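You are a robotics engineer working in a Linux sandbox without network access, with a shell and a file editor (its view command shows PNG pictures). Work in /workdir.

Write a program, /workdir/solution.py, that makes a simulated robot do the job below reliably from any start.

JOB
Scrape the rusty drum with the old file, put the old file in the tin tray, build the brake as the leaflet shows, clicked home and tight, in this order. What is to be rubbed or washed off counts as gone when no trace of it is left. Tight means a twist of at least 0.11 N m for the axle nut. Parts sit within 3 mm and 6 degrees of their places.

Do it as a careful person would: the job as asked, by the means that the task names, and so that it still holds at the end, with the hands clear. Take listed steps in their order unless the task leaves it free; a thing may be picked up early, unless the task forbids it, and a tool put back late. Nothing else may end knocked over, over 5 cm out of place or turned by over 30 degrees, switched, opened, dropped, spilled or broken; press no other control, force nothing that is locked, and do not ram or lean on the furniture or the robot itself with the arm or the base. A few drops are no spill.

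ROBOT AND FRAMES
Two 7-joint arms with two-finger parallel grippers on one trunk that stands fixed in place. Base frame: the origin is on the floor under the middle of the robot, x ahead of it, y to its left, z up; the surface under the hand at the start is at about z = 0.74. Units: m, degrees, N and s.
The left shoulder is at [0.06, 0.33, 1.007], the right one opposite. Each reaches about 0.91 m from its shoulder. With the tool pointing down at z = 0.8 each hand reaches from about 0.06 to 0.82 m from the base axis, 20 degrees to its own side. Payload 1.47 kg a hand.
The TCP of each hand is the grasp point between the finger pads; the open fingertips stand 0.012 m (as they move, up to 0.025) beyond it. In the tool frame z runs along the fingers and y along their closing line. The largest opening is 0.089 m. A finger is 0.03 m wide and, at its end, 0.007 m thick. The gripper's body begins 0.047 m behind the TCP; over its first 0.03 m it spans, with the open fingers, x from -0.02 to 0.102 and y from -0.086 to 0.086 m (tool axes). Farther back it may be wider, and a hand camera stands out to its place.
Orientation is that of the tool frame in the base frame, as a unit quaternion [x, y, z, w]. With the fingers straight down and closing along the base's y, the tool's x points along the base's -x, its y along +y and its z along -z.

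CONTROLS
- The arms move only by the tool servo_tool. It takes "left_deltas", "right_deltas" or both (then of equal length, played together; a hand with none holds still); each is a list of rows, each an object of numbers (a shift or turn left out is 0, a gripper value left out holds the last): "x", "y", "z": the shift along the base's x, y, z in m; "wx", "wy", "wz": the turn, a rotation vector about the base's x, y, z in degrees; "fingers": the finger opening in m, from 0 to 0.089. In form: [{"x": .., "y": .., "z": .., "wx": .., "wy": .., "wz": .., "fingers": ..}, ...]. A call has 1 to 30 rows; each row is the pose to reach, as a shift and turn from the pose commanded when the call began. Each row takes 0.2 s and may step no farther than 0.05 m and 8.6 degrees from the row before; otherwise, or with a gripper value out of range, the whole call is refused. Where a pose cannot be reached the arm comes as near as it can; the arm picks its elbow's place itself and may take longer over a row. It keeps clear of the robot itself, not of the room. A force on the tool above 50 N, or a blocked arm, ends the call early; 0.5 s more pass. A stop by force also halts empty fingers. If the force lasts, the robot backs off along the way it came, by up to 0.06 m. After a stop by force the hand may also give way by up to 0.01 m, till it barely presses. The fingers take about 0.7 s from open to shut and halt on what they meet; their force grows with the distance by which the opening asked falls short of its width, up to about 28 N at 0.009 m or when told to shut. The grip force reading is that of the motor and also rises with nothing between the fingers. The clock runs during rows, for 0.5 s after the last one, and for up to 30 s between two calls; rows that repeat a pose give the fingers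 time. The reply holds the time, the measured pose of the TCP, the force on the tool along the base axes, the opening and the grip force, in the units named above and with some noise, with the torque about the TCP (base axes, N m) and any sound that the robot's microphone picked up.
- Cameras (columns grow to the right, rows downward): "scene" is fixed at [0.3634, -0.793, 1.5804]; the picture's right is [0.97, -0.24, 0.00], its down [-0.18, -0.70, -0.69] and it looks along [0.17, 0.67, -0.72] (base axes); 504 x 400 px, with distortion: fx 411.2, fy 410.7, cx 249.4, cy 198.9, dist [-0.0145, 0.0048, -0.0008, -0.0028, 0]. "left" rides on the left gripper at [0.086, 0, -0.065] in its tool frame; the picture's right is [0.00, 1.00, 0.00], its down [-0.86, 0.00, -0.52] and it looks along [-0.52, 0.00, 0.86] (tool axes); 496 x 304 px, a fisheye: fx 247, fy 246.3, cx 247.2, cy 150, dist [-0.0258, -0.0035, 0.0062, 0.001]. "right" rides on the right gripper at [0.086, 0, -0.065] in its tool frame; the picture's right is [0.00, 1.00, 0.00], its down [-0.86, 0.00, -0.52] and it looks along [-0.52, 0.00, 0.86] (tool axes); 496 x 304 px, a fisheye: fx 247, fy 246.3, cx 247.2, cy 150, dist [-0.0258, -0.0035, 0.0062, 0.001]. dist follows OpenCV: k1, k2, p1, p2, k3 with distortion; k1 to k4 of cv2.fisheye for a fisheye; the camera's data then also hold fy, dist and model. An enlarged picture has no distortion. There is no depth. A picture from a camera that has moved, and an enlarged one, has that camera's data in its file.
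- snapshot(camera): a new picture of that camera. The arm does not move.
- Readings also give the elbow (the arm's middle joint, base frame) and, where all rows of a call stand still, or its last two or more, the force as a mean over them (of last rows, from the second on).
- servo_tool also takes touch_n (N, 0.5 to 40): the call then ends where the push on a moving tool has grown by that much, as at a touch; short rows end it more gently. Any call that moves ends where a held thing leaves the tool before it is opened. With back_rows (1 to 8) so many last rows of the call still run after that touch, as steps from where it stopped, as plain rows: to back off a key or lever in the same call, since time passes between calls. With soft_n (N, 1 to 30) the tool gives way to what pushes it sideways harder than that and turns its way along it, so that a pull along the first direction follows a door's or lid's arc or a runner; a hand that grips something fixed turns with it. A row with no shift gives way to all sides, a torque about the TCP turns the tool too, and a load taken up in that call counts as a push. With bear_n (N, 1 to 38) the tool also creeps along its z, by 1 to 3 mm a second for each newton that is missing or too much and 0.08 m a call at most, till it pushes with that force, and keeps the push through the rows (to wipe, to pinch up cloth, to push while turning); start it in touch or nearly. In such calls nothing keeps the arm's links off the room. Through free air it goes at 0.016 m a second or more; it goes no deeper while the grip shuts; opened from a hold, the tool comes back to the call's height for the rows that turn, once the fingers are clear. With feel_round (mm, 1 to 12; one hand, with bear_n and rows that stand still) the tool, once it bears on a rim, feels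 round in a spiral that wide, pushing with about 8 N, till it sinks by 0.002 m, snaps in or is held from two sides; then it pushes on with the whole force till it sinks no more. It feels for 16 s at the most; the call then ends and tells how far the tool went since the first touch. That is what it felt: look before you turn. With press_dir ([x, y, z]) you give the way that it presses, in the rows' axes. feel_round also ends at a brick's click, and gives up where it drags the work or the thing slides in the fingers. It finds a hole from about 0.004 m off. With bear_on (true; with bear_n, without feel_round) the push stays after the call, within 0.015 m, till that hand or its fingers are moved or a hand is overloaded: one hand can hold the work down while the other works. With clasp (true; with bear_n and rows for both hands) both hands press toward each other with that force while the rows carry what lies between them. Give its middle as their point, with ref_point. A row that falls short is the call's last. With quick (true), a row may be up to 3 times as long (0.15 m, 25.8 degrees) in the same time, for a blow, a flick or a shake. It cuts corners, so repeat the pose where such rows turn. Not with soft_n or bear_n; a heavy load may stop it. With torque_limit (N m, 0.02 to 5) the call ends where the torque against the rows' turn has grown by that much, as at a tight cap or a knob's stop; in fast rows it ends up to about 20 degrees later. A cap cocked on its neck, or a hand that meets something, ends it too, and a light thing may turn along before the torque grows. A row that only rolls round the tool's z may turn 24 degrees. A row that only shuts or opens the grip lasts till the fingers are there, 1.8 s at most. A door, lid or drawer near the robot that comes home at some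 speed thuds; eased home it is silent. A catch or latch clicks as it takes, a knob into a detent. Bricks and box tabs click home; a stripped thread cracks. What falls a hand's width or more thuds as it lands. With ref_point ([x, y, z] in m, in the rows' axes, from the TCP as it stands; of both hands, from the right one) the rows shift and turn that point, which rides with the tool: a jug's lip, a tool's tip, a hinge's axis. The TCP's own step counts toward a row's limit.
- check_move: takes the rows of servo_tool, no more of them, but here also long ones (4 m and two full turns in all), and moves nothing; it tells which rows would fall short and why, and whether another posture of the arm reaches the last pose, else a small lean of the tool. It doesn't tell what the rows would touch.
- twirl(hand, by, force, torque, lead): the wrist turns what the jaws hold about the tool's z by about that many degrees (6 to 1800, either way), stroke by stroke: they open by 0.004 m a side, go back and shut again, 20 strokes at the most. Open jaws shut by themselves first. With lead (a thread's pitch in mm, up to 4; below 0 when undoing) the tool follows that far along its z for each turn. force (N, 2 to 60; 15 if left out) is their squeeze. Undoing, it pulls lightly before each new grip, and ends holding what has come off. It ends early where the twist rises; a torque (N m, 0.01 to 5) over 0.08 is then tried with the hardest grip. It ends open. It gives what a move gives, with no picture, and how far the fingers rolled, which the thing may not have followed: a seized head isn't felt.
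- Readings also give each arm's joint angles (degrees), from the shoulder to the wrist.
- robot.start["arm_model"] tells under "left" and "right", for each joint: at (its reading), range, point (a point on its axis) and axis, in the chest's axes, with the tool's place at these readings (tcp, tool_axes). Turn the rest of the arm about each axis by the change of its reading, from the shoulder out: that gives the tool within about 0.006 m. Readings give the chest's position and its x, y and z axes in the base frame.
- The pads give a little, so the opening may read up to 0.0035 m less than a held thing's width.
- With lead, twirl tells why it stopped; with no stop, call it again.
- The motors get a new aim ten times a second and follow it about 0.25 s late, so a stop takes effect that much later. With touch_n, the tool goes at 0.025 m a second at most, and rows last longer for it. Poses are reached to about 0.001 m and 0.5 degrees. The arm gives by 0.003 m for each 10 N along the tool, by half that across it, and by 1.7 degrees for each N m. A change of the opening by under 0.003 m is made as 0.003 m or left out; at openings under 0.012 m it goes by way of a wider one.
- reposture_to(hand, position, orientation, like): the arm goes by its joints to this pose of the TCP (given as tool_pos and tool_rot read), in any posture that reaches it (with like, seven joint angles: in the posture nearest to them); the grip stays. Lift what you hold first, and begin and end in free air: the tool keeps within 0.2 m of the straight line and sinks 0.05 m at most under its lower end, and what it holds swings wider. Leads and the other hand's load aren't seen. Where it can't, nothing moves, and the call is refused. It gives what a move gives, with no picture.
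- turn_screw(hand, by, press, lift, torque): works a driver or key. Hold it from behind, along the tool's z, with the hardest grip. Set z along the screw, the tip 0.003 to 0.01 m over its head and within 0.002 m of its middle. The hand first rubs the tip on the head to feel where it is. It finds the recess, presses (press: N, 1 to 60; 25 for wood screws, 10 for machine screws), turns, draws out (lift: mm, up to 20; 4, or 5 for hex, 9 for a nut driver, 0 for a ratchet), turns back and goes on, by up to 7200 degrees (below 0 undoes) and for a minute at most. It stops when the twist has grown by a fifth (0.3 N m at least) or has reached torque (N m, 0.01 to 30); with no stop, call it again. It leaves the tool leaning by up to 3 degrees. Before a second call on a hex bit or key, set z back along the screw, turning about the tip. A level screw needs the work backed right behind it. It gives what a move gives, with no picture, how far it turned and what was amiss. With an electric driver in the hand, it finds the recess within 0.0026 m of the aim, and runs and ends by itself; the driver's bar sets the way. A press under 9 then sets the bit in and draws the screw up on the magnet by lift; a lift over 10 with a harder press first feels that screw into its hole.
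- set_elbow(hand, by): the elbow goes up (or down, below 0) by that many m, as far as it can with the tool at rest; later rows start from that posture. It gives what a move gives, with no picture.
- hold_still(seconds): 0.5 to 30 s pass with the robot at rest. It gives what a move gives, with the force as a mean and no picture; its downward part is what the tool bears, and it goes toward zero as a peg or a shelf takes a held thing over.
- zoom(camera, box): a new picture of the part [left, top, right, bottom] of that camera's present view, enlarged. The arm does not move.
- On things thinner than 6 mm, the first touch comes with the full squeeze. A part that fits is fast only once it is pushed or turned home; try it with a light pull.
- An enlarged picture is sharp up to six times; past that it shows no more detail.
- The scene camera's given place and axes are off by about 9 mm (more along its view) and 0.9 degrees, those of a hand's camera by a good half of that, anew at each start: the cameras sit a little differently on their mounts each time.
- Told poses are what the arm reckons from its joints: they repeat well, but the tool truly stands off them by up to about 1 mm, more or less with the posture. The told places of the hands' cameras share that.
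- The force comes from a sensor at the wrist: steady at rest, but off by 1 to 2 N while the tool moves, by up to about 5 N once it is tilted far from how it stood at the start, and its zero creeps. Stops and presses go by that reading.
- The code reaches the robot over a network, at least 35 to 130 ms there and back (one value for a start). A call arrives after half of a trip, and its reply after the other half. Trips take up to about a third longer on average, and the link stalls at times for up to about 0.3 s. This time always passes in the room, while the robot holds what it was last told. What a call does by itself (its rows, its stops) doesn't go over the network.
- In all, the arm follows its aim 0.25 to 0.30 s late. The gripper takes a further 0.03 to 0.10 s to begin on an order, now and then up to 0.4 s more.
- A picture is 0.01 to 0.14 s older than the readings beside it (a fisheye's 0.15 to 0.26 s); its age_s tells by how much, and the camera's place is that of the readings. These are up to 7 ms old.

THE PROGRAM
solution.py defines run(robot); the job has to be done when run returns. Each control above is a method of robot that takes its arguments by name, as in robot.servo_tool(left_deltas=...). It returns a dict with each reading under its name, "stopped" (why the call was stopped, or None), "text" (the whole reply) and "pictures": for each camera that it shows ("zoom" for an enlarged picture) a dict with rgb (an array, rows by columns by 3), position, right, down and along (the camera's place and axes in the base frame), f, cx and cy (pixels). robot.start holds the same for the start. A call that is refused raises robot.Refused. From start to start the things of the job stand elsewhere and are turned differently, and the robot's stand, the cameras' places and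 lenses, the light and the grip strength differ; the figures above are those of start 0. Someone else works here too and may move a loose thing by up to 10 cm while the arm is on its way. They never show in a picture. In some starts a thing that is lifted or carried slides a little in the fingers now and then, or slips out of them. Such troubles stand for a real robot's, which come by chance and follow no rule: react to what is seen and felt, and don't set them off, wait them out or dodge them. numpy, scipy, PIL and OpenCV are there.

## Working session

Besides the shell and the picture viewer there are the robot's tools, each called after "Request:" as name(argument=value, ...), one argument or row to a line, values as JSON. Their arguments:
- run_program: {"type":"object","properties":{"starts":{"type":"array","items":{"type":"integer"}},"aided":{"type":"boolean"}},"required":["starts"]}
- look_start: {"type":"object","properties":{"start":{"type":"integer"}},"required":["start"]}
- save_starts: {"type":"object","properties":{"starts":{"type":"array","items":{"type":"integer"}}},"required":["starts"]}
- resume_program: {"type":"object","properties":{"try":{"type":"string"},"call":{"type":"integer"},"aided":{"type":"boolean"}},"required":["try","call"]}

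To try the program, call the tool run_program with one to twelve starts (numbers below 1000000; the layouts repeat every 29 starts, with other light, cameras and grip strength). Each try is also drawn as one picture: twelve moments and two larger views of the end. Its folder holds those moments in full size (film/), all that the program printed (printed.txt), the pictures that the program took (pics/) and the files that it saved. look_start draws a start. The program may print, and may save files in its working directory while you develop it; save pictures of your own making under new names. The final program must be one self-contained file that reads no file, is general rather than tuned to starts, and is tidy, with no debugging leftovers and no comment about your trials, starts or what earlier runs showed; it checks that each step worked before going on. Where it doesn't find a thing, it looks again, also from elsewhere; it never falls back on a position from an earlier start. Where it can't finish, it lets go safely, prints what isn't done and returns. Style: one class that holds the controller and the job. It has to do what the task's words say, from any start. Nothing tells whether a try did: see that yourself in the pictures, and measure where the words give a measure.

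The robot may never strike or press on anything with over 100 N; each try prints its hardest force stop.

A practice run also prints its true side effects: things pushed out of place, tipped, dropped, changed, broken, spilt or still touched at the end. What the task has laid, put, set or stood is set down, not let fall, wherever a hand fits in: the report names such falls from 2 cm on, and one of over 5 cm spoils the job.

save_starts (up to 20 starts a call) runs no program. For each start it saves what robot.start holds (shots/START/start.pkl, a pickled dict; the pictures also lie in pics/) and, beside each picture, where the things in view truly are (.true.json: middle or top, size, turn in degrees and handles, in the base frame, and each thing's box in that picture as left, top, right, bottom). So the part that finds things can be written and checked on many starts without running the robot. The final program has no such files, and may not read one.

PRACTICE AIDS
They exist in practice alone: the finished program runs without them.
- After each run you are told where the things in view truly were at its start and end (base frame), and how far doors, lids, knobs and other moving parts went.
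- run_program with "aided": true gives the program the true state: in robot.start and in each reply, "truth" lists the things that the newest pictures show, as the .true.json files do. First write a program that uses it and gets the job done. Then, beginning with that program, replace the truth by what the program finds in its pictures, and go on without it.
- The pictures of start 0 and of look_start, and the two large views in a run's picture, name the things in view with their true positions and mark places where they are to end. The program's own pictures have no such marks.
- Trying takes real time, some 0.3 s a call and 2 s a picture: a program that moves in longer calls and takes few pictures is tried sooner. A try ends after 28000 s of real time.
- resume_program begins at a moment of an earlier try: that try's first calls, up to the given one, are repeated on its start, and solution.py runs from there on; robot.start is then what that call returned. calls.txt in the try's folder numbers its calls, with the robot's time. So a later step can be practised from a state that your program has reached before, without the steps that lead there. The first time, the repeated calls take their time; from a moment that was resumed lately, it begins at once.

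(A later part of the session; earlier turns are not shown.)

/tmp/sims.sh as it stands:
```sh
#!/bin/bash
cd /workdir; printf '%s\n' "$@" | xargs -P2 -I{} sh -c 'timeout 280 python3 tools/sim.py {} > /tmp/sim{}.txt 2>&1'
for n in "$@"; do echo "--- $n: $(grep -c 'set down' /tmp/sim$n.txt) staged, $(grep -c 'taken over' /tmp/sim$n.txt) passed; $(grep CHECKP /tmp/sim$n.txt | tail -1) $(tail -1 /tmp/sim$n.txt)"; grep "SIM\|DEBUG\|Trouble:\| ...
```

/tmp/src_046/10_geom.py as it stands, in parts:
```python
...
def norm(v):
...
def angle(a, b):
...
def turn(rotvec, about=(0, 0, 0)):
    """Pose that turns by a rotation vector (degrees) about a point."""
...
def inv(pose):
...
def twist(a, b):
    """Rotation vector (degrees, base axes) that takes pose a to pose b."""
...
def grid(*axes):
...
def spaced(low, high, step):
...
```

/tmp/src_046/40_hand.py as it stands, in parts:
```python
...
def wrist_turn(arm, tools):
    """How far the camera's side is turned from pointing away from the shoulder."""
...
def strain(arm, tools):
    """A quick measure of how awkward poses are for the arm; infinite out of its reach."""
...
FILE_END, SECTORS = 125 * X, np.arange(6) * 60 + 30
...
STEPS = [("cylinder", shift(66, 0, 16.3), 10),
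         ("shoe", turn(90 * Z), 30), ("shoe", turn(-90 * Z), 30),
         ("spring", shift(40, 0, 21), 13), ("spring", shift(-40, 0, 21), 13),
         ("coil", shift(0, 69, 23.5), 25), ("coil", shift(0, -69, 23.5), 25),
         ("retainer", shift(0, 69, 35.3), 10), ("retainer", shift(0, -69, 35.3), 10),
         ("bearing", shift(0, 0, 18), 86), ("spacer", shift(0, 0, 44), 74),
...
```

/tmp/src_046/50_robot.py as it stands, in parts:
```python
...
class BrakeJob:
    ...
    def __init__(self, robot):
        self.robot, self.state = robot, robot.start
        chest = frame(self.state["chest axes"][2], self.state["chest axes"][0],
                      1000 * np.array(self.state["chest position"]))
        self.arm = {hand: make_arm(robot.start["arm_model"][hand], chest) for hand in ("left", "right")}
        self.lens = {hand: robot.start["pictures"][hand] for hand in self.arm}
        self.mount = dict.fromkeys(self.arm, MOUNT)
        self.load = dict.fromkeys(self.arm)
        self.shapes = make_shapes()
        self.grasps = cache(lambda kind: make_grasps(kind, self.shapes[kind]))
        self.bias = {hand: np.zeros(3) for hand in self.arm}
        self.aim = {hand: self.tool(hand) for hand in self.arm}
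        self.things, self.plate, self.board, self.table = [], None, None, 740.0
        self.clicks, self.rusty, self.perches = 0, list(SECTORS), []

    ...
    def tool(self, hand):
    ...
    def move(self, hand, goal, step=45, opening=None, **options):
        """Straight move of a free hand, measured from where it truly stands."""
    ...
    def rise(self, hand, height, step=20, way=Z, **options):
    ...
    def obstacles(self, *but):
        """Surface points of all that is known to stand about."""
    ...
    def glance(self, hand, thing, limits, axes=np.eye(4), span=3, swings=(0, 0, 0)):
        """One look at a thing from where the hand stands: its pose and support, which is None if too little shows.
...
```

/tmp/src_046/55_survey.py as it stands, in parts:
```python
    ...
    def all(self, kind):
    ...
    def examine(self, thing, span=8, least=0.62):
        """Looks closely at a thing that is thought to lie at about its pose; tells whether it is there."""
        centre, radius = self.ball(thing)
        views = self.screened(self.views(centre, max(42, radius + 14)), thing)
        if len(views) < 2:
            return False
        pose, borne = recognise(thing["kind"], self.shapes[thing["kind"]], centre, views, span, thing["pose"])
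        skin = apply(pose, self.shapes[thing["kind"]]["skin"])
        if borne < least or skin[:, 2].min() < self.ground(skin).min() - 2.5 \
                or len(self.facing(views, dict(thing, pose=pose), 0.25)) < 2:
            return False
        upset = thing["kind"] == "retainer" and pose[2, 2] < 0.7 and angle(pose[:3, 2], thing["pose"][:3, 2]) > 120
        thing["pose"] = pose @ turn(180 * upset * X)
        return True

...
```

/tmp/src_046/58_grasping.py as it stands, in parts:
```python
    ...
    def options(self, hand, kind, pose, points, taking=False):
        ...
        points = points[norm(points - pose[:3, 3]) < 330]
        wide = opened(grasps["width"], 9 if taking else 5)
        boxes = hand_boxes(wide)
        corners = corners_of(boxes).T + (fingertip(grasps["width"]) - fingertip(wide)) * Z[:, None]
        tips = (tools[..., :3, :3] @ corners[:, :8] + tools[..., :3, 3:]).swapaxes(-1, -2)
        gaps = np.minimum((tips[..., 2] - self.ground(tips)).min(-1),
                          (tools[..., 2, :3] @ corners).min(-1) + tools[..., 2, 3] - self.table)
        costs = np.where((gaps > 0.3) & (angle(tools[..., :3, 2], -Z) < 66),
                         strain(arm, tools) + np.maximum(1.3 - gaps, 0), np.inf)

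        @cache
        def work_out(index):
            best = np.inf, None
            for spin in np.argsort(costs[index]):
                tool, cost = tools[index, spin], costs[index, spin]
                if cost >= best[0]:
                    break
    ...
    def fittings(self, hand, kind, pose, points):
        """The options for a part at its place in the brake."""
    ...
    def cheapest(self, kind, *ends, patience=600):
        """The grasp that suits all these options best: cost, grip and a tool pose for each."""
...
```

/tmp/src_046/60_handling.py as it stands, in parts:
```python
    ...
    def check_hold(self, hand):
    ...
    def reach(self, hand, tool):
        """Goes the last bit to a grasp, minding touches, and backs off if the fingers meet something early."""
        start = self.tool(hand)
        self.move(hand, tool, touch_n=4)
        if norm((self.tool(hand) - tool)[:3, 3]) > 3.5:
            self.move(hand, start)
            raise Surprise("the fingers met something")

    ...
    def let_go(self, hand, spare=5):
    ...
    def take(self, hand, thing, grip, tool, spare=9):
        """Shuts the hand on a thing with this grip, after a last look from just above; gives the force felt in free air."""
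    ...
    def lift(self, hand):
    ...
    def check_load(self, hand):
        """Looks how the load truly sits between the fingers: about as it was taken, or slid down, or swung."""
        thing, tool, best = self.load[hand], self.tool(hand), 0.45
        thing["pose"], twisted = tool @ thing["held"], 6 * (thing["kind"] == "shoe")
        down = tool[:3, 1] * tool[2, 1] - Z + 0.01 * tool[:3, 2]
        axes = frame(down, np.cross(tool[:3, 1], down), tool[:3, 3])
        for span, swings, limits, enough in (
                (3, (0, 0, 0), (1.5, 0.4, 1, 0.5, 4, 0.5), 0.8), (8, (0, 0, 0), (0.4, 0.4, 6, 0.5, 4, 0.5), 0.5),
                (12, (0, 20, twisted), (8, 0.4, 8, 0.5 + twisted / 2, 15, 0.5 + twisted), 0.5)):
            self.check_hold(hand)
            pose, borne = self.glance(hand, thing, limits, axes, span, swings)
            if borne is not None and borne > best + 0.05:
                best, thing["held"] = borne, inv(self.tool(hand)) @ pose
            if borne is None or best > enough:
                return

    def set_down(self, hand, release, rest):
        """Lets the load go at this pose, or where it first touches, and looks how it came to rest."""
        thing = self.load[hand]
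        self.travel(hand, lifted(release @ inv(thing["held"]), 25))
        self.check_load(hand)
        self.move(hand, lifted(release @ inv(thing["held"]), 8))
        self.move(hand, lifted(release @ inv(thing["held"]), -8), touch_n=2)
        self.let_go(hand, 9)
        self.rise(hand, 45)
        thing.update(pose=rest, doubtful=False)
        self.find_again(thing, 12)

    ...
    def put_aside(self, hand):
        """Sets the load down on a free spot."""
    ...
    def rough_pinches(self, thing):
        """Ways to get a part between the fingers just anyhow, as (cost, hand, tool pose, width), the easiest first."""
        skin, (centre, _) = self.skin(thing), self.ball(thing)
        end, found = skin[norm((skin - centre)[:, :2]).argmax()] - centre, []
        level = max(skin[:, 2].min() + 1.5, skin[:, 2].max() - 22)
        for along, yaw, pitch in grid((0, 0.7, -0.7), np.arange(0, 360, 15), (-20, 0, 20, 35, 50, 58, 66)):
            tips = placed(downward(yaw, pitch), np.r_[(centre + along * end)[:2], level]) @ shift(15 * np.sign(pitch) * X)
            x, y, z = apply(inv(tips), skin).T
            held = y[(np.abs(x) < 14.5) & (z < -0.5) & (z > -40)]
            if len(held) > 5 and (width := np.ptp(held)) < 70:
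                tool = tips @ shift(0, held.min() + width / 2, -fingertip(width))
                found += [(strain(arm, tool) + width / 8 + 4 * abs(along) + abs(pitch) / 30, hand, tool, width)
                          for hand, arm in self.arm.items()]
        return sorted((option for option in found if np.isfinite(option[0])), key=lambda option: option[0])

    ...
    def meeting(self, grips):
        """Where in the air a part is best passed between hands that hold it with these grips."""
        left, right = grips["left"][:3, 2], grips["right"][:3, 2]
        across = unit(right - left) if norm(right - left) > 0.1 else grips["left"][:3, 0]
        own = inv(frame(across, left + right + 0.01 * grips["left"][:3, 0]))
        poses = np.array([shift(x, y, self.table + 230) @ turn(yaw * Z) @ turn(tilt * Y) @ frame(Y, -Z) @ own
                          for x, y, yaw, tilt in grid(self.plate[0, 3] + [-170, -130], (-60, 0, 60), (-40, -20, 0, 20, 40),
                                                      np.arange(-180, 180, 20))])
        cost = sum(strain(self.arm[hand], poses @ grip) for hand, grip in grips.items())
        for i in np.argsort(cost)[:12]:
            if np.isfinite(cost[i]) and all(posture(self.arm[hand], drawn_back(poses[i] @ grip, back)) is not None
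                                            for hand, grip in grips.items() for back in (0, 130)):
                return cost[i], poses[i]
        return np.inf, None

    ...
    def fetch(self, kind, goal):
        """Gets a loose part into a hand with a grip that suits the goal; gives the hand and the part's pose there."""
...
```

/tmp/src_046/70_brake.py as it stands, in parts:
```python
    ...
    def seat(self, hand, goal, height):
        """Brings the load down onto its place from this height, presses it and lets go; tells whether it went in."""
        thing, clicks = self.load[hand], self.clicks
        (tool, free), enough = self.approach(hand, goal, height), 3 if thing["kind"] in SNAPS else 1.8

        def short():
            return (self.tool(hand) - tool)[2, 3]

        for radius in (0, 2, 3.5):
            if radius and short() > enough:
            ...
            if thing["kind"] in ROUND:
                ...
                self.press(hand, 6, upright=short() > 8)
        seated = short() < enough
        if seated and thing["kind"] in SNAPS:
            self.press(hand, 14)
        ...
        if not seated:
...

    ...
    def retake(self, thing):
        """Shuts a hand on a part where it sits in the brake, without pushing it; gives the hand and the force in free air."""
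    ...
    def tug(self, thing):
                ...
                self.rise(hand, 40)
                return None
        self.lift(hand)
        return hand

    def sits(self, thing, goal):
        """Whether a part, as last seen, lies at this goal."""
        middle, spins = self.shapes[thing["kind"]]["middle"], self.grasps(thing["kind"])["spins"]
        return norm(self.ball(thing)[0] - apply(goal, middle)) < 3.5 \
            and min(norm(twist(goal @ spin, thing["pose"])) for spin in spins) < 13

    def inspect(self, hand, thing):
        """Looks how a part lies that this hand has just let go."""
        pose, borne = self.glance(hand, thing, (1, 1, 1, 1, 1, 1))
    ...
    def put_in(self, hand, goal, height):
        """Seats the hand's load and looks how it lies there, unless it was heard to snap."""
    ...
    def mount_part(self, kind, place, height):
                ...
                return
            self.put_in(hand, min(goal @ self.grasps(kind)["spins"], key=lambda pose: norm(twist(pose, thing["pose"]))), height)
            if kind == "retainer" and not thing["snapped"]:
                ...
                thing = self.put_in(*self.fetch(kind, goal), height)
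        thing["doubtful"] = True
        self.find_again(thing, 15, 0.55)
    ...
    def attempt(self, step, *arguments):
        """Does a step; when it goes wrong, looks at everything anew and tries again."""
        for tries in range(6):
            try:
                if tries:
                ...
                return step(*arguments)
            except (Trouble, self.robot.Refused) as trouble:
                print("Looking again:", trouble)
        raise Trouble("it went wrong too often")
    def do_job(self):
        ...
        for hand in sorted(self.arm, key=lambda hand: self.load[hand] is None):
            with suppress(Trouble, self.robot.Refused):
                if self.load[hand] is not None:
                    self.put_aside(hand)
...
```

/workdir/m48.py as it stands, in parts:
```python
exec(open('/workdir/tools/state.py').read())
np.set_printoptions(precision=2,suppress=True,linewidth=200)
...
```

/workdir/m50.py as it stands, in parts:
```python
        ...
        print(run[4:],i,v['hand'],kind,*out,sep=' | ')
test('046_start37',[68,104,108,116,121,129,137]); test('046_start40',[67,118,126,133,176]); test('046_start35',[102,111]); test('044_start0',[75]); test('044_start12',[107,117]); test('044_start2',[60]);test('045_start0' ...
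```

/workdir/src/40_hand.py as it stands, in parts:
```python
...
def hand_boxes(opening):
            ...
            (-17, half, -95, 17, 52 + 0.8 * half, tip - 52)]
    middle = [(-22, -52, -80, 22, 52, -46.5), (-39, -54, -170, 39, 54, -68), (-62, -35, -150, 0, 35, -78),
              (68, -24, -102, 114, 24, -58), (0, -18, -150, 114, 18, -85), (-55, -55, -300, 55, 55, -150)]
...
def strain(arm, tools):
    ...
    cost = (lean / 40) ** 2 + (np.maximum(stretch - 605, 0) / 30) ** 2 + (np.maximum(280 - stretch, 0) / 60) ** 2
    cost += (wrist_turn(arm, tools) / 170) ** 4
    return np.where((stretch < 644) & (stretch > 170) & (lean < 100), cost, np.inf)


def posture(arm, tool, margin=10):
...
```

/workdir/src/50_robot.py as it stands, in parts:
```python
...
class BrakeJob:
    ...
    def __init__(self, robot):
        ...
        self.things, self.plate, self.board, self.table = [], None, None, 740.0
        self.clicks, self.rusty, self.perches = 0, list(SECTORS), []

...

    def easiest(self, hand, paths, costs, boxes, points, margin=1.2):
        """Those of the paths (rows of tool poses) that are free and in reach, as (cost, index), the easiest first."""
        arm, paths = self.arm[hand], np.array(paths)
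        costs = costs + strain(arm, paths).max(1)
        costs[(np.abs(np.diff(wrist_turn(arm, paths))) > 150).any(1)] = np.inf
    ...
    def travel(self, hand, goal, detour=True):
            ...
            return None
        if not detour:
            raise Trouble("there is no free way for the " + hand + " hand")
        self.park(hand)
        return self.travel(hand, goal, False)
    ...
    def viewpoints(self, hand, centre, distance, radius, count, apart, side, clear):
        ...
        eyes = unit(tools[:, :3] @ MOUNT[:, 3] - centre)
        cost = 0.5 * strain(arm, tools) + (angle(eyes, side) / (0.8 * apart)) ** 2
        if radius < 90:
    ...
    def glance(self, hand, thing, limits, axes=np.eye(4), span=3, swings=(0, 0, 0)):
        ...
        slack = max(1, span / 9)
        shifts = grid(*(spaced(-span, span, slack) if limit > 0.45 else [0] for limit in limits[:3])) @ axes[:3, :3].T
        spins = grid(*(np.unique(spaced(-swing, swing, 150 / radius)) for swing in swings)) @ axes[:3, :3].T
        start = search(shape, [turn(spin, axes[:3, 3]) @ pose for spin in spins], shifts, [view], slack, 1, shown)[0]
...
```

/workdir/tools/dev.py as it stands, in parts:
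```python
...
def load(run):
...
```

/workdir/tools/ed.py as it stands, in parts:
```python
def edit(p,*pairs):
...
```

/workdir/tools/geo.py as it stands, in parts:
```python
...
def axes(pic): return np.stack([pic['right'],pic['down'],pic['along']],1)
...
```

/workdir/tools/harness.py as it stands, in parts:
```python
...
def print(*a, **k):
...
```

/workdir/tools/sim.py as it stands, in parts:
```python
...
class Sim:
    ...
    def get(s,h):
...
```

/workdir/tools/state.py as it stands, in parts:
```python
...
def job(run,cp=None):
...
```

```bash
cd /workdir && cat > /tmp/e1.py <<'EOF'
exec(open('/workdir/tools/ed.py').read())
edit('src/40_hand.py',
 ("middle = [(-22, -52, -80, 22, 52, -46.5), (-39,", "middle = [(-22, -52, -80, 22, 52, -46.5), (0, -30, -90, 42, 30, -46.5), (-39,"),
 ("""    cost += (wrist_turn(arm, tools) / 170) ** 4
    return np.where((stretch < 644) & (stretch > 170) & (lean < 100), cost, np.inf)
""", """    cost += (wrist_turn(arm, tools) / 170) ** 4
    crossed = (wrist[..., 0] < 100) & (wrist[..., 1] * np.sign(arm["shoulder"][1]) < -390)
    return np.where((stretch < 644) & (stretch > 170) & (lean < 100) & ~crossed, cost, np.inf)
"""))
edit('src/50_robot.py',
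 ("self.clicks, self.rusty, self.perches = 0, list(SECTORS), []", "self.clicks, self.rusty, self.perches, self.blocked = 0, list(SECTORS), [], []"),
 ("""    def easiest(self""", """    def effort(self, hand, tools, penalty=6):
        \"\"\"How awkward poses are for the arm, with a penalty on those like one that it has failed to get to.\"\"\"
        cost = strain(self.arm[hand], tools)
        for pose in (pose for one, pose in self.blocked if one == hand):
            alike = (tools[..., :3, :3] * pose[:3, :3]).sum((-1, -2)) > 1 + 2 * np.cos(np.radians(40))
            cost = cost + np.where(alike & (norm(tools[..., :3, 3] - pose[:3, 3]) < 50), penalty, 0)
        return cost

    def easiest(self"""),
 ("costs = costs + strain(arm, paths).max(1)", "costs = costs + self.effort(hand, paths).max(1)"),
 ("""        if not detour:
            raise""", """        if not detour:
            self.blocked.append((hand, goal))
            raise"""),
 ("cost = 0.5 * strain(arm, tools) + (angle(eyes", "cost = 0.5 * self.effort(hand, tools) + (angle(eyes"),
 ("""        shifts = grid(*(spaced(-span, span, slack) if limit > 0.45 else [0] for limit in limits[:3])) @ axes[:3, :3].T
""", """        spans = [span if limit >= 1 else round(limit) for limit in limits[:3]]
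        shifts = grid(*(np.unique(spaced(-each, each, slack)) for each in spans)) @ axes[:3, :3].T
"""))
edit('src/58_grasping.py',
 ("strain(arm, tools) + np.maximum(1.3 - gaps, 0), np.inf)", "self.effort(hand, tools, np.inf if taking else 6) + np.maximum(1.3 - gaps, 0), np.inf)"))
edit('src/60_handling.py',
 ("""            self.move(hand, start)
""", """            self.blocked.append((hand, tool))
            self.move(hand, start)
"""),
 (("        for span, swings, limits, enough in (", "    def set_down"), """        for span, swings, limits, margin, enough in (
                (3, (0, 0, 0), (1.5, 0.8, 1, 0.5, 4, 0.5), 0.03, 0.8), (8, (0, 0, 0), (0.4, 0.8, 6, 0.5, 4, 0.5), 0.05, 0.55),
                (12, (0, 20, twisted), (8, 0.8, 8, 0.5 + twisted / 2, 15, 0.5 + twisted), 0.1, 0)):
            self.check_hold(hand)
            pose, borne = self.glance(hand, thing, limits, axes, span, swings)
            if borne is None:
                return
            if borne > best + margin:
                thing["held"] = inv(self.tool(hand)) @ pose
            if (best := max(best, borne)) > enough:
                return

"""),
 ("""                found += [(strain(arm, tool) + width / 8 + 4 * abs(along) + abs(pitch) / 30, hand, tool, width)
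                          for hand, arm in self.arm.items()]""", """                found += [(self.effort(hand, tool, np.inf) + width / 8 + 4 * abs(along) + abs(pitch) / 30, hand, tool, width)
                          for hand in self.arm]"""),
 ("cost = sum(strain(self.arm[hand], poses @ grip) for hand, grip in grips.items())", "cost = sum(self.effort(hand, poses @ grip) for hand, grip in grips.items())"))
edit('src/70_brake.py',
 ("""        seated = short() < enough
""", """        seated = -4 < short() < enough and norm((self.tool(hand) - tool)[:2, 3]) < 6
"""),
 (("            self.put_in(hand, min(goal", """        thing["doubtful"] = True"""), """            if kind == "retainer":
                thing["held"] = thing["held"] @ turn(180 * X)
                self.put_aside(hand)
                thing = self.put_in(*self.fetch(kind, goal), height)
            else:
                self.put_in(hand, min(goal @ self.grasps(kind)["spins"], key=lambda pose: norm(twist(pose, thing["pose"]))), height)
"""),
 ("""        for tries in range(6):
""", """        self.blocked = []
        for tries in range(6):
"""))
edit('src/55_survey.py',
 ("""upset = thing["kind"] == "retainer" and pose[2, 2] < 0.7 and angle""", """upset = thing["kind"] == "retainer" and angle"""))
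EOF
python3 /tmp/e1.py; sed -n '/def mount_part/,/def mount_nut/p' src/70_brake.py; grep -n "hand_boxes" src/62_scrape.py src/66_drum.py | cut -c1-170; cat tools/sims.sh
```

```text
    def mount_part(self, kind, place, height):
        """Brings a part to its place, unless one has dropped into it, and makes sure that it is home."""
        goal = self.plate @ place
        self.perches = [(kind, lifted(goal, above)) for above in range(0, height + 1, 22)]
        ready = [thing for thing in self.all(kind) if not thing.get("fixed") and not thing.get("doubtful") and self.sits(thing, goal)]
        thing = ready[0] if ready else self.put_in(*self.fetch(kind, goal), height)
        for _ in range(4):
            if not self.sits(thing, goal):
                break
            if kind not in SNAPS or thing.get("snapped") or self.poke(thing, goal) or not (hand := self.tug(thing)):
                thing.update(pose=goal, fixed=True)
                return
            if kind == "retainer":
                thing["held"] = thing["held"] @ turn(180 * X)
                self.put_aside(hand)
                thing = self.put_in(*self.fetch(kind, goal), height)
            else:
                self.put_in(hand, min(goal @ self.grasps(kind)["spins"], key=lambda pose: norm(twist(pose, thing["pose"]))), height)
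        thing["doubtful"] = True
        self.find_again(thing, 15, 0.55)
        raise Surprise("the " + kind + " is not home")

    def mount_nut(self, place, height):
src/62_scrape.py:45:        way = ways[self.choose("reach into the drum", hand, paths, ways[:, 1], hand_boxes(24), self.obstacles(file), 20)]
src/62_scrape.py:103:            yaw, slant = ways[self.choose("reach the tray", hand, paths, ways[:, 1] / 8, hand_boxes(34), self.obstacles(file))]
src/66_drum.py:59:            tools = [lifted(tool, self.table + level - apply(tool, corners_of(hand_boxes(52)[:1]))[:, 2].min()) for tool in tools]
src/66_drum.py:60:            fair = [self.room(tool, hand_boxes(66), self.obstacles(), 2) > 1 for tool in tools]
src/66_drum.py:62:            tool = tools[self.choose("drag the drum", hand, paths, np.where(fair, angles[:, 1] / 5, np.inf), hand_boxes(66),
src/66_drum.py:76:                               hand_boxes(22), points)]
src/66_drum.py:83:        sides = [(cost, sides[i]) for cost, i in self.easiest("left", paths, 0, hand_boxes(24), near)]
src/66_drum.py:87:        tops = [(cost, tops[i]) for cost, i in self.easiest("right", paths, 0, hand_boxes(24), points, 10)]
src/66_drum.py:150:                hand, paths, (np.maximum(lever - 650, 0) / 40) ** 2, hand_boxes(24), points)]
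#!/bin/bash
cd /workdir; printf '%s\n' "$@" | xargs -P2 -I{} sh -c 'timeout 280 python3 -u tools/sim.py {} > /tmp/sim{}.txt 2>&1'
for n in "$@"; do echo "--- $n: $(grep -c 'set down' /tmp/sim$n.txt) staged, $(grep -c 'taken over' /tmp/sim$n.txt) passed; $(grep CHECKP /tmp/sim$n.txt | tail -1) $(tail -1 /tmp/sim$n.txt)"; grep "SIM\|DEBUG\|Trouble:\|Error\|Looking\|rust views [012]" /tmp/sim$n.txt | uniq | cut -c1-170; done
```

```bash
cd /workdir && cat > /tmp/e1.py <<'EOF'
exec(open('/workdir/tools/ed.py').read())
edit('src/50_robot.py',
 (("    def effort(self", "    def easiest(self"), """    def effort(self, hand, tools):
        \"\"\"How awkward poses are for the arm: more so if it has failed to get to a like one, and infinite if twice.\"\"\"
        fails = sum((np.einsum("...ij,ij", tools[..., :3, :3], pose[:3, :3]) > 1 + 2 * np.cos(np.radians(40)))
                    & (norm(tools[..., :3, 3] - pose[:3, 3]) < 50) for one, pose in self.blocked if one == hand)
        return strain(self.arm[hand], tools) + np.where(fails > 1, np.inf, 6 * fails)

"""))
edit('src/58_grasping.py', ("self.effort(hand, tools, np.inf if taking else 6)", "self.effort(hand, tools)"))
edit('src/60_handling.py', ("self.effort(hand, tool, np.inf)", "self.effort(hand, tool)"))
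EOF
python3 /tmp/e1.py; tools/build.sh a7.py; cat > m47.py <<'EOF'
exec(open('/workdir/tools/state.py').read())
import time
np.set_printoptions(precision=1,suppress=True,linewidth=200)
G={}
for k,p,*h in STEPS: G.setdefault(k,[]).append((p,*h))
def go(j,kind,i):
    t0=time.time()
    try: h,place=j.fetch(kind,j.plate@G[kind][i][0]); print('RES ok',h,angle((place@inv(j.load[h]['held']))[:3,2],-Z),'%.0fs'%(time.time()-t0))
    except Trouble as e: print('RES',e)
K=int(sys.argv[1])
if K==0:
    j=job('046_start35','12retainer'); go(j,'retainer',1)
    j=job('046_start37'); go(j,'coil',1)
else:
  for i,hand in ((0,'left'),(0,'right'),(1,'left'),(1,'right')):
    j=job('045_start2','11retainer'); t=j.all('retainer')[0]; t['pose']=j.plate@G['retainer'][i][0]; j.all('retainer')[1]['fixed']=True
    c,grip,tools=j.cheapest('retainer',j.fittings(hand,'retainer',t['pose'],j.obstacles(t)))
    j.take(hand,t,grip,tools[0],5); j.lift(hand); t['held']=t['held']@turn(180*X); j.put_aside(hand); print('tilt',angle(t['pose'][:3,2],Z)); go(j,'retainer',i)
EOF
(python3 m47.py 0 > /tmp/o0.txt 2>&1 &  python3 m47.py 1 > /tmp/o1.txt 2>&1; wait); cut -c1-140 /tmp/o0.txt | grep -v '^   \[' | tail -20; echo; cut -c1-140 /tmp/o1.txt | grep -v '^   \[' | tail -40
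```

```text
2536 solution.py
   dragged True retainer [297.8 500.9 747.6]
#30 t37 picked retainer lean 9 left [300.5 503.1 769.6] F [0. 0. 0.] w 16.0
#46 t56 set down left [510.9 253.8 832.4] F [0. 0. 0.] w 25.0
#53 t64 picked retainer lean 10 left [556.4 252.4 769.4] F [0. 0. 0.] w 16.0
#70 t88 set down left [352.4  67.9 842.6] F [0. 0. 0.] w 25.0
#78 t99 picked retainer lean 0 right [352.7  50.  766.2] F [0. 0. 0.] w 16.0
RES ok right 0.0 20s
#7 t11 picked coil lean 0 right [610.5 -90.7 830.5] F [0. 0. 0.] w 13.3
RES ok right 0.0 97s

#44 t52 set down left [498.8 142.8 836.6] F [0. 0. 0.] w 25.0
#51 t60 picked retainer lean 0 left [521.9 110.5 766.8] F [0. 0. 0.] w 16.0
#65 t74 set down left [498.8 142.8 836.6] F [0. 0. 0.] w 25.0
#72 t83 picked retainer lean 0 left [521.9 110.5 766.8] F [0. 0. 0.] w 16.0
#86 t97 set down left [498.8 142.8 836.6] F [0. 0. 0.] w 25.0
#93 t105 picked retainer lean 0 left [521.9 110.5 766.8] F [0. 0. 0.] w 16.0
#107 t119 set down left [498.8 142.8 836.6] F [0. 0. 0.] w 25.0
#114 t127 picked retainer lean 0 left [521.9 110.5 766.8] F [0. 0. 0.] w 16.0
#128 t142 set down left [498.8 142.8 836.6] F [0. 0. 0.] w 25.0
#135 t150 picked retainer lean 0 left [521.9 110.5 766.8] F [0. 0. 0.] w 16.0
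#149 t164 set down left [498.8 142.8 836.6] F [0. 0. 0.] w 25.0
#156 t172 picked retainer lean 0 left [521.9 110.5 766.8] F [0. 0. 0.] w 16.0
#170 t186 set down left [498.8 142.8 836.6] F [0. 0. 0.] w 25.0
#177 t195 picked retainer lean 0 left [521.9 110.5 766.8] F [0. 0. 0.] w 16.0
#191 t209 set down left [498.8 142.8 836.6] F [0. 0. 0.] w 25.0
#198 t217 picked retainer lean 0 left [521.9 110.5 766.8] F [0. 0. 0.] w 16.0
#212 t231 set down left [498.8 142.8 836.6] F [0. 0. 0.] w 25.0
RES the retainer could not be taken the right way
#7 t10 picked retainer lean 10 right [ 562.2 -124.8  856.4] F [0. 0. 0.] w 16.0
#24 t35 set down right [ 340.1 -480.  1067. ] F [0. 0. 0.] w 25.0
tilt 180.0
#30 t42 picked retainer lean 0 left [361.9  80.5 766.8] F [0. 0. 0.] w 16.0
#46 t60 set down left [498.8 142.8 836.6] F [0. 0. 0.] w 25.0
#53 t69 picked retainer lean 0 left [521.9 110.5 766.8] F [0. 0. 0.] w 16.0
#67 t83 set down left [498.8 142.8 836.6] F [0. 0. 0.] w 25.0
#74 t91 picked retainer lean 0 left [521.9 110.5 766.8] F [0. 0. 0.] w 16.0
#88 t105 set down left [498.8 142.8 836.6] F [0. 0. 0.] w 25.0
#95 t113 picked retainer lean 0 left [521.9 110.5 766.8] F [0. 0. 0.] w 16.0
#109 t128 set down left [498.8 142.8 836.6] F [0. 0. 0.] w 25.0
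#116 t136 picked retainer lean 0 left [521.9 110.5 766.8] F [0. 0. 0.] w 16.0
#130 t150 set down left [498.8 142.8 836.6] F [0. 0. 0.] w 25.0
#137 t158 picked retainer lean 0 left [521.9 110.5 766.8] F [0. 0. 0.] w 16.0
#151 t172 set down left [498.8 142.8 836.6] F [0. 0. 0.] w 25.0
#158 t181 picked retainer lean 0 left [521.9 110.5 766.8] F [0. 0. 0.] w 16.0
#172 t195 set down left [498.8 142.8 836.6] F [0. 0. 0.] w 25.0
#179 t203 picked retainer lean 0 left [521.9 110.5 766.8] F [0. 0. 0.] w 16.0
#193 t217 set down left [498.8 142.8 836.6] F [0. 0. 0.] w 25.0
#200 t225 picked retainer lean 0 left [521.9 110.5 766.8] F [0. 0. 0.] w 16.0
#214 t240 set down left [498.8 142.8 836.6] F [0. 0. 0.] w 25.0
RES the retainer could not be taken the right way
```

```bash
cd /workdir && cat > /tmp/e1.py <<'EOF'
exec(open('/workdir/tools/ed.py').read())
edit('src/55_survey.py',
 ("""upset = thing["kind"] == "retainer" and angle""", """upset = thing["kind"] == "retainer" and pose[2, 2] < 0.7 and angle"""))
edit('src/70_brake.py',
 ("""                return None
        self.lift(hand)
        return hand
""", """                return None
        return hand

    def turn_over(self, hand, goal):
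        \"\"\"Sets the tugged retainer back and fetches it the other way up; gives the hand and its pose at the goal.\"\"\"
        thing = self.load[hand]
        self.move(hand, thing["pose"] @ inv(thing["held"]), touch_n=2)
        self.let_go(hand)
        self.rise(hand, 40)
        thing.update(pose=thing["pose"] @ turn(180 * X), doubtful=True)
        return self.fetch("retainer", goal)
"""),
 (("""                thing["held"] = thing["held"] @ turn(180 * X)""", "                self.put_in(hand, min(goal"), """                thing = self.put_in(*self.turn_over(hand, goal), height)
            else:
                self.lift(hand)
"""))
EOF
python3 /tmp/e1.py; tools/build.sh a7.py; cat > m47.py <<'EOF'
exec(open('/workdir/tools/state.py').read())
import time
np.set_printoptions(precision=1,suppress=True,linewidth=200)
G={}
for k,p,*h in STEPS: G.setdefault(k,[]).append((p,*h))
K=int(sys.argv[1])
for run in (('045_start2','045_start7','046_start43'),('045_start13','045_start19','046_start32'))[K]:
  for i in (0,1):
    j=job(run,'11retainer'); t,o=j.all('retainer'); t['pose']=goal=j.plate@G['retainer'][i][0]; o['fixed']=True
    if i: o['pose']=j.plate@G['retainer'][0][0]
    t0=time.time()
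    try:
        hand,_=j.retake(t); h,place=j.turn_over(hand,goal); print('RES ok',run,i,'%.0fs'%(time.time()-t0))
    except Trouble as e: print('RES',e)
EOF
(python3 m47.py 0 > /tmp/o0.txt 2>&1 &  python3 m47.py 1 > /tmp/o1.txt 2>&1; wait); cat /tmp/o0.txt /tmp/o1.txt | grep 'RES\|picked\|Error' | awk '/picked/{printf "%s%s ",substr($7,1,1),$6; next}{print}'
```

```text
2543 solution.py
l10 l60 l0 r0 RES ok 045_start2 0 18s
l10 r60 l0 r0 RES ok 045_start2 1 18s
r10 r10 r60 r0 RES ok 045_start7 0 22s
r10 r60 r60 r0 RES ok 045_start7 1 26s
r10 l60 l60 l0 RES ok 046_start43 0 25s
l10 r60 r60 r0 RES ok 046_start43 1 27s
l10 l60 l60 r0 RES ok 045_start13 0 23s
r10 r60 r60 r0 RES ok 045_start13 1 23s
l10 l60 r60 r0 RES ok 045_start19 0 24s
r10 r60 r60 r0 RES ok 045_start19 1 24s
l10 l60 l60 r0 RES ok 046_start32 0 25s
r10 r60 r60 r0 RES ok 046_start32 1 23s
```

```bash
cd /workdir && cp -r src /tmp/src_047 && cat /tmp/o0.txt | cut -c1-150 | head -14; sed -n '/def tug/,/def mount_nut/p' src/70_brake.py
```

```text
#7 t10 picked retainer lean 10 left [561.7   5.9 856.4] F [0. 0. 0.] w 16.0
#17 t24 picked retainer lean 60 left [561.6  25.  856.4] F [0. 0. 0.] w 16.0
#33 t42 set down left [475.5 137.5 833. ] F [0. 0. 0.] w 25.0
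#40 t51 picked retainer lean 0 left [514.9 103.5 769.2] F [0. 0. 0.] w 16.0
#56 t70 set down left [505.1 104.6 843.2] F [0. 0. 0.] w 25.0
#64 t84 picked retainer lean 0 right [521.9 110.5 766.8] F [0. 0. 0.] w 16.0
RES ok 045_start2 0 18s
#7 t10 picked retainer lean 10 left [ 562.2 -124.8  856.4] F [0. 0. 0.] w 16.0
#19 t29 picked retainer lean 60 right [ 562.3 -143.9  856.4] F [0. 0. 0.] w 16.0
#36 t54 set down right [ 340.1 -480.  1067. ] F [0. 0. 0.] w 25.0
#43 t63 picked retainer lean 0 left [405.4  -8.8 769.2] F [0. 0. 0.] w 16.0
#59 t82 set down left [505.1 104.6 843.2] F [0. 0. 0.] w 25.0
#67 t96 picked retainer lean 0 right [521.9 110.5 766.8] F [0. 0. 0.] w 16.0
RES ok 045_start2 1 18s
    def tug(self, thing):
        """Pulls lightly at a part; gives the hand that it came away with, or None if it is fast."""
        hand, free = self.retake(thing)
        clicks = self.clicks
        for _ in range(10):
            self.follow({hand: [shift(-0.5 * self.sink(hand)) @ self.aim[hand]] * 3})
            if (free - self.force(hand))[2] > 3.5 and self.clicks == clicks:
                self.unload(hand, free)
                self.let_go(hand)
                self.rise(hand, 40)
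                return None
        return hand

    def turn_over(self, hand, goal):
        """Sets the tugged retainer back and fetches it the other way up; gives the hand and its pose at the goal."""
        thing = self.load[hand]
        self.move(hand, thing["pose"] @ inv(thing["held"]), touch_n=2)
        self.let_go(hand)
        self.rise(hand, 40)
        thing.update(pose=thing["pose"] @ turn(180 * X), doubtful=True)
        return self.fetch("retainer", goal)

    def sits(self, thing, goal):
        """Whether a part, as last seen, lies at this goal."""
        middle, spins = self.shapes[thing["kind"]]["middle"], self.grasps(thing["kind"])["spins"]
        return norm(self.ball(thing)[0] - apply(goal, middle)) < 3.5 \
            and min(norm(twist(goal @ spin, thing["pose"])) for spin in spins) < 13

    def inspect(self, hand, thing):
        """Looks how a part lies that this hand has just let go."""
        pose, borne = self.glance(hand, thing, (1, 1, 1, 1, 1, 1))
        if borne is None or borne > 0.45:
            thing["pose"] = pose
        else:
            self.find_again(thing, 15, 0.55)

    def put_in(self, hand, goal, height):
        """Seats the hand's load and looks how it lies there, unless it was heard to snap."""
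        thing = self.load[hand]
        if not any(self.seat(hand, goal, height) for _ in range(2)):
            raise Surprise("the " + thing["kind"] + " does not go in")
        if not thing["snapped"]:
            self.inspect(hand, thing)
        return thing

    def mount_part(self, kind, place, height):
        """Brings a part to its place, unless one has dropped into it, and makes sure that it is home."""
        goal = self.plate @ place
        self.perches = [(kind, lifted(goal, above)) for above in range(0, height + 1, 22)]
        ready = [thing for thing in self.all(kind) if not thing.get("fixed") and not thing.get("doubtful") and self.sits(thing, goal)]
        thing = ready[0] if ready else self.put_in(*self.fetch(kind, goal), height)
        for _ in range(4):
            if not self.sits(thing, goal):
                break
            if kind not in SNAPS or thing.get("snapped") or self.poke(thing, goal) or not (hand := self.tug(thing)):
                thing.update(pose=goal, fixed=True)
                return
            if kind == "retainer":
                thing = self.put_in(*self.turn_over(hand, goal), height)
            else:
                self.lift(hand)
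                self.put_in(hand, min(goal @ self.grasps(kind)["spins"], key=lambda pose: norm(twist(pose, thing["pose"]))), height)
        thing["doubtful"] = True
        self.find_again(thing, 15, 0.55)
        raise Surprise("the " + kind + " is not home")

    def mount_nut(self, place, height):
```

```bash
cd /workdir && timeout 570 tools/sims.sh 0 1 2 3 4 5 6 7 8 9 10 11 2>&1 | cut -c1-150
```

```text
--- 0: 0 staged, 1 passed; == CHECKPOINT 2stow_file call 131 t397 cpu 9
ValueError: too many values to unpack (expected 1)
--- 1: 4 staged, 3 passed; == CHECKPOINT 18cap call 613 t1056 cpu 98
--- 2: 2 staged, 3 passed; == CHECKPOINT 18cap call 582 t1041 cpu 107
SIM: unreachable right [ 619.5 -556.1  859.8]
--- 3: 3 staged, 3 passed; == CHECKPOINT 18cap call 602 t1064 cpu 102
SIM: unreachable right [ 606.3 -566.9  855.7]
--- 4: 2 staged, 3 passed; == CHECKPOINT 18cap call 585 t1055 cpu 113
--- 5: 3 staged, 3 passed; == CHECKPOINT 18cap call 600 t1055 cpu 87
SIM: unreachable right [ 603.5 -612.1  859.8]
SIM: unreachable left [ 606.4 -103.1  936.2]
SIM: unreachable left [ 606.4 -103.1  935.2]
--- 6: 1 staged, 3 passed; == CHECKPOINT 18cap call 547 t979 cpu 113
--- 7: 4 staged, 3 passed; == CHECKPOINT 18cap call 623 t1084 cpu 107
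--- 8: 3 staged, 3 passed; == CHECKPOINT 18cap call 608 t1077 cpu 114
SIM: unreachable right [ 606.8 -566.   855.7]
--- 9: 0 staged, 1 passed; == CHECKPOINT 2stow_file call 129 t396 cpu 9
ValueError: too many values to unpack (expected 1)
--- 10: 1 staged, 3 passed; == CHECKPOINT 18cap call 568 t1038 cpu 91
SIM: unreachable right [ 588.  -609.7  859.8]
SIM: unreachable left [ 562.8 -169.5  882.7]
--- 11: 4 staged, 3 passed; == CHECKPOINT 18cap call 620 t1085 cpu 108
```

```bash
cd /workdir && tail -22 /tmp/sim0.txt | cut -c1-170; sed -n '/def lay_file/,$p' src/62_scrape.py; cat tools/sim.py | tail -45 | cut -c1-220
```

```text
#83 t224 scraped 150 [  0.  -0. 202.] 24.0
#96 t278 scraped 210 [  0.  -0. 202.] 24.0
#109 t332 scraped 270 [  0.  -0. 202.] 24.0
#122 t387 scraped 330 [  0.  -0. 202.] 24.0
rust views 3
== CHECKPOINT 2stow_file call 131 t397
Traceback (most recent call last):
  File "/workdir/solution.py", line 2531, in run
    try: main(j)
  File "/workdir/solution.py", line 2543, in main
    j.do_job()
  File "/workdir/solution.py", line 2404, in do_job
    self.attempt(*steps[0][1:])
  File "/workdir/solution.py", line 2506, in attempt_
    checkpoint(j, '%d%s' % (len(CHECK), step.args[0] if isinstance(step, partial) else step.__name__)); return _attempt(j, step, *a)
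  File "/workdir/solution.py", line 2390, in attempt
    return step(*arguments)
  File "/workdir/solution.py", line 1920, in stow_file
    (file,), (tray,) = self.all("file"), self.all("tray")
ValueError: too many values to unpack (expected 1)

cpu 9
    def lay_file(self, tray):
        """Stands the file's end in the tray and lowers the handle; the file swings in the fingers till it lies."""
        hand, file, ways = "right", self.take_file(), grid((0, 180), (38, 46, 54))

        def laying(yaw, slant, slope):
            lying = tray["pose"] @ turn(yaw * Z) @ shift(14 * Z) @ turn(-90 * X)
            handle = apply(lying @ turn(slope * Z, FILE_END), file_grip()[:3, 3])
            return placed(lying @ file_grip(slant), handle)

        for _ in range(3):
            self.examine_big("tray", 170, 6)
            paths = [[laying(*way, 5.5), lifted(laying(*way, way[1]), 30)] for way in ways]
            yaw, slant = ways[self.choose("reach the tray", hand, paths, ways[:, 1] / 8, hand_boxes(34), self.obstacles(file))]
            self.travel(hand, lifted(laying(yaw, slant, slant), 45))
            if (self.glance(hand, tray, (1, 1, 0.1, 0.01, 0.01, 1))[1] or 0) > 0.45:
                break
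        self.check_load(hand)
        slid = apply(inv(file["held"]), np.zeros(3))[0] - file_grip()[0, 3]
        path = [tray["pose"] @ turn(yaw * Z) @ shift(slid, 0, 0) @ inv(tray["pose"] @ turn(yaw * Z)) @ laying(yaw, slant, slope)
                for slope in spaced(2, slant, 4)[::-1]]
        self.move(hand, lifted(path[0], 25))
        for _ in range(4):
            if ahead := [pose for pose in path if pose[2, 3] < self.tool(hand)[2, 3] - 7]:
                self.follow({hand: between(self.aim[hand], ahead[0]) + ahead[1:]}, touch_n=9)
        if (self.tool(hand) - path[-1])[2, 3] > 14:
            self.rise(hand, 150)
            raise Surprise("the file does not go into the tray")
        self.let_go(hand, 10)
        self.rise(hand, 60)
        file["pose"] = tray["pose"] @ turn(yaw * Z) @ shift(16 * Z)
        self.find_again(file, 12)
        self.examine_big("tray", 170, 6)

    def stow_file(self):
        """Puts the file in the tray, unless it lies there already."""
        (file,), (tray,) = self.all("file"), self.all("tray")

        def stowed():
            ends = apply(inv(tray["pose"]) @ file["pose"], [FILE_END, -FILE_END])
            return self.load["right"] is None and (np.abs(ends) < (148, 43, 26)).all()

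        if not stowed():
            self.lay_file(tray)
        if not stowed():
            raise Surprise("the file does not lie in the tray")
        file["fixed"] = tray["fixed"] = True
        if k in('spring','cylinder'): R=R@turn(90*Z)@turn((rng.choice([90,-90]) if k=='spring' else 0 if up>12.5 and rng.random()<.7 else rng.choice([86,-86,150]))*Y)
        if k in('nut','cap') and 'ODD' in os.environ: R=R@turn(rng.choice([0,180])*X)
        if k=='spacer' and up<15 or k=='coil' and 'ODD' in os.environ and rng.random()<.5 or k=='cap' and up>22: R=R@turn(90*Y)
        sk=apply(R,j.shapes[k]['skin']); lo,hi=j.shapes[k]['skin'].min(0),j.shapes[k]['skin'].max(0)
        p=c-apply(R,(lo+hi)/2); p[2]=(j.ground(c[None])[0] if k not in('file','drum','tray','shoe') else 740)-sk[:,2].min(); j.things.append(dict(kind=k,pose=placed(R,p)))
    for k in j.missing(): j.things.append(dict(kind=k,pose=j.on_bench(rng.uniform(0,100),rng.uniform(540,600),-j.shapes[k]['skin'][:,2].min())))
BrakeJob.find_plate=find_plate; BrakeJob.survey=lambda j:None
BrakeJob.check_carried=lambda j,d:None
BrakeJob.glance=lambda j,h,t,*a,**k:(t['pose'],0.9)
def examine(j,t,*a):
    n=len(j.views(j.ball(t)[0],max(42,j.ball(t)[1]+14)))
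    if n<2: print('SIM: few views',t['kind'],n)
    return True
BrakeJob.examine=examine
def examine_big(j,k,r,s):
    n=len(j.views(j.ball(j.all(k)[0])[0],r,2,30,'right'))
    if n<2: print('SIM: few views',k,n)
    return j.all(k)[0]
BrakeJob.examine_big=examine_big
BrakeJob.rusty_sectors=lambda j,d:print('rust views',len(j.views(apply(d['pose'],41.5*Z),95,3,22,'right'))) or []
W=[0]
def pre(name,f):
    old=getattr(BrakeJob,name)
    def new(j,*a,**k): f(j,*a,**k); return old(j,*a,**k)
    setattr(BrakeJob,name,new)
pre('close_on',lambda j,h,t,*a:W.__setitem__(0,j.grasps(t['kind'])['width'])); pre('grab',lambda j,h,d,g,w,*a:W.__setitem__(0,w)); pre('poke',lambda j,*a:W.__setitem__(0,0))
_f=BrakeJob.fingers; BrakeJob.fingers=lambda j,h,o:_f(j,h,o or W[0])
def press(j,h,f,*a,**k): j.clicks+=f>=20
BrakeJob.press=press; _s=Sim.twirl; Sim.twirl=lambda s,**k:dict(s.st,stopped="torque",**{k["hand"]+"_grip_width":0.029})
_m=BrakeJob.move; BrakeJob.move=lambda j,h,goal,*a,**k:_m(j,h,lifted(goal,14) if k.get('touch_n')==2 and j.load[h] and j.load[h]['kind']=='file' else goal,*a,**k)
_w=BrakeJob.swing
_t=BrakeJob.travel
def travel(j,hand,goal,detour=True):
    try: return _t(j,hand,goal,detour)
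    except Trouble:
        if not detour:
            arm,boxes,points=j.arm[hand],j.bulk(hand),j.surroundings(hand); print('DEBUG goal',goal[:3,3],goal[:3,2],'room',j.room(goal,boxes,points),'above',j.above(goal,boxes))
            for level in j.table+np.array([0,100,140,180,215,250,290,340]):
                down,end=j.raised(hand,goal,level,lambda p:True)
                if down is None: print(level,'unreachable'); continue
                steps=np.linspace(j.joints(hand),end,30); P=[forward(arm,q)[0] for q in steps]
                print(level,(down-goal)[:3,3],'down %.0f'%min(j.room(p,boxes,points,30) for p in between(down,goal,8)),'way',[round(j.room(p,boxes,points,60)) for p in P[::-3]],'above %.0f'%min(j.above(p,boxes) for p in 
        raise
BrakeJob.travel=travel
import os; os.chdir('/tmp'); t0=time.time(); run(Sim(N)); print('cpu %.0f'%(time.time()-t0))
```

```bash
cd /workdir && sed -n '/^def find_plate/,/KIND\[/p' tools/sim.py | cut -c1-260 | head -20; ls shots/0/pics shots/9/pics; python3 - <<'EOF'
import json,glob
for s in (0,9,1):
    for f in sorted(glob.glob(f'/workdir/shots/{s}/pics/*.true.json')):
        d=json.load(open(f)); d=d if isinstance(d,list) else d.get('things',d)
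        print(s,f[-22:],[(t['name'],t.get('centre',t.get('top'))) for t in d if 'tray' in t['name'] or 'file' in t['name']])
EOF
```

```text
def find_plate(j):
    rng=np.random.default_rng(N); j.plate=shift(*PL[N][0],800); j.table=740.
    j.things=[dict(kind='plate',pose=j.plate,fixed=True),dict(kind='block',pose=j.on_bench(-196,-59),fixed=True),dict(kind='board',pose=j.on_bench(-20,385),fixed=True),dict(kind='leaflet',pose=j.on_bench(*PL[N][1][:2])@turn(PL[N][1][2]*Z))]
    j.board=j.things[2]['pose']
    for t in j.robot.truth:
        k=KIND.get(t['name'])
        if not k: continue
        c=1000*np.array(t.get('centre',t.get('top'))); R=turn(t['yaw']*Z); up=c[2]-j.ground(c[None])[0]
        if k=='drum': R=R@turn(45*Z)@turn(180*X)
        if k in('spring','cylinder'): R=R@turn(90*Z)@turn((rng.choice([90,-90]) if k=='spring' else 0 if up>12.5 and rng.random()<.7 else rng.choice([86,-86,150]))*Y)
        if k in('nut','cap') and 'ODD' in os.environ: R=R@turn(rng.choice([0,180])*X)
        if k=='spacer' and up<15 or k=='coil' and 'ODD' in os.environ and rng.random()<.5 or k=='cap' and up>22: R=R@turn(90*Y)
        sk=apply(R,j.shapes[k]['skin']); lo,hi=j.shapes[k]['skin'].min(0),j.shapes[k]['skin'].max(0)
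        p=c-apply(R,(lo+hi)/2); p[2]=(j.ground(c[None])[0] if k not in('file','drum','tray','shoe') else 740)-sk[:,2].min(); j.things.append(dict(kind=k,pose=placed(R,p)))
    for k in j.missing(): j.things.append(dict(kind=k,pose=j.on_bench(rng.uniform(0,100),rng.uniform(540,600),-j.shapes[k]['skin'][:,2].min())))
BrakeJob.find_plate=find_plate; BrakeJob.survey=lambda j:None
BrakeJob.check_carried=lambda j,d:None
BrakeJob.glance=lambda j,h,t,*a,**k:(t['pose'],0.9)
def examine(j,t,*a):
    n=len(j.views(j.ball(t)[0],max(42,j.ball(t)[1]+14)))
shots/0/pics:
000_left.json
000_left.png
000_left.true.json
000_right.json
000_right.png
000_right.true.json
000_scene.json
000_scene.png
000_scene.true.json

shots/9/pics:
000_left.json
000_left.png
000_left.true.json
000_right.json
000_right.png
000_right.true.json
000_scene.json
000_scene.png
000_scene.true.json
0 ics/000_left.true.json [('old file', [0.381, 0.027, 0.752]), ('tray', [0.452, -0.317, 0.744]), ('tin tray', [0.452, -0.317, 0.75])]
0 cs/000_right.true.json [('old file', [0.381, 0.027, 0.752]), ('tray', [0.452, -0.317, 0.744]), ('tin tray', [0.452, -0.317, 0.75])]
0 cs/000_scene.true.json [('old file', [0.381, 0.027, 0.752]), ('tray', [0.452, -0.317, 0.744]), ('tin tray', [0.452, -0.317, 0.75])]
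9 ics/000_left.true.json [('old file', [0.447, 0.072, 0.752]), ('tray', [0.464, -0.232, 0.744]), ('tin tray', [0.464, -0.232, 0.75])]
9 cs/000_right.true.json [('old file', [0.447, 0.072, 0.752]), ('tray', [0.464, -0.232, 0.744]), ('tin tray', [0.464, -0.232, 0.75])]
9 cs/000_scene.true.json [('old file', [0.447, 0.072, 0.752]), ('tray', [0.464, -0.232, 0.744]), ('tin tray', [0.464, -0.232, 0.75])]
1 ics/000_left.true.json [('old file', [0.397, 0.05, 0.752]), ('tray', [0.458, -0.284, 0.744])]
1 cs/000_right.true.json [('old file', [0.397, 0.05, 0.752]), ('tray', [0.458, -0.284, 0.744])]
1 cs/000_scene.true.json [('old file', [0.397, 0.05, 0.752]), ('tray', [0.458, -0.284, 0.744])]
```

```bash
cd /workdir && cat > /tmp/e1.py <<'EOF'
exec(open('/workdir/tools/ed.py').read())
edit('src/70_brake.py',
 ("""            except (Trouble, self.robot.Refused) as trouble:
                print("Looking again:", trouble)""", """            except self.troubles as trouble:
                print("Looking again:", trouble)"""),
 ("""        except (Trouble, self.robot.Refused) as trouble:
            print("Stopped""", """        except self.troubles as trouble:
            print("Stopped"""),
 ("""            with suppress(Trouble, self.robot.Refused):
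                if self.load""", """            with suppress(*self.troubles):
                if self.load"""),
 ("""            with suppress(Trouble, self.robot.Refused):
                self.park""", """            with suppress(*self.troubles):
                self.park"""))
edit('src/50_robot.py',
 ("""        self.robot, self.state = robot, robot.start
""", """        self.robot, self.state = robot, robot.start
        self.troubles = Trouble, robot.Refused, ValueError
"""))
EOF
python3 /tmp/e1.py; tools/build.sh a7.py; timeout 200 tools/sims.sh 12 13 | cut -c1-150
```

```text
2544 solution.py
--- 12: 3 staged, 3 passed; == CHECKPOINT 18cap call 626 t1098 cpu 114
--- 13: 4 staged, 3 passed; == CHECKPOINT 18cap call 639 t1132 cpu 103
SIM: unreachable right [ 606.4 -573.6  850.9]
```

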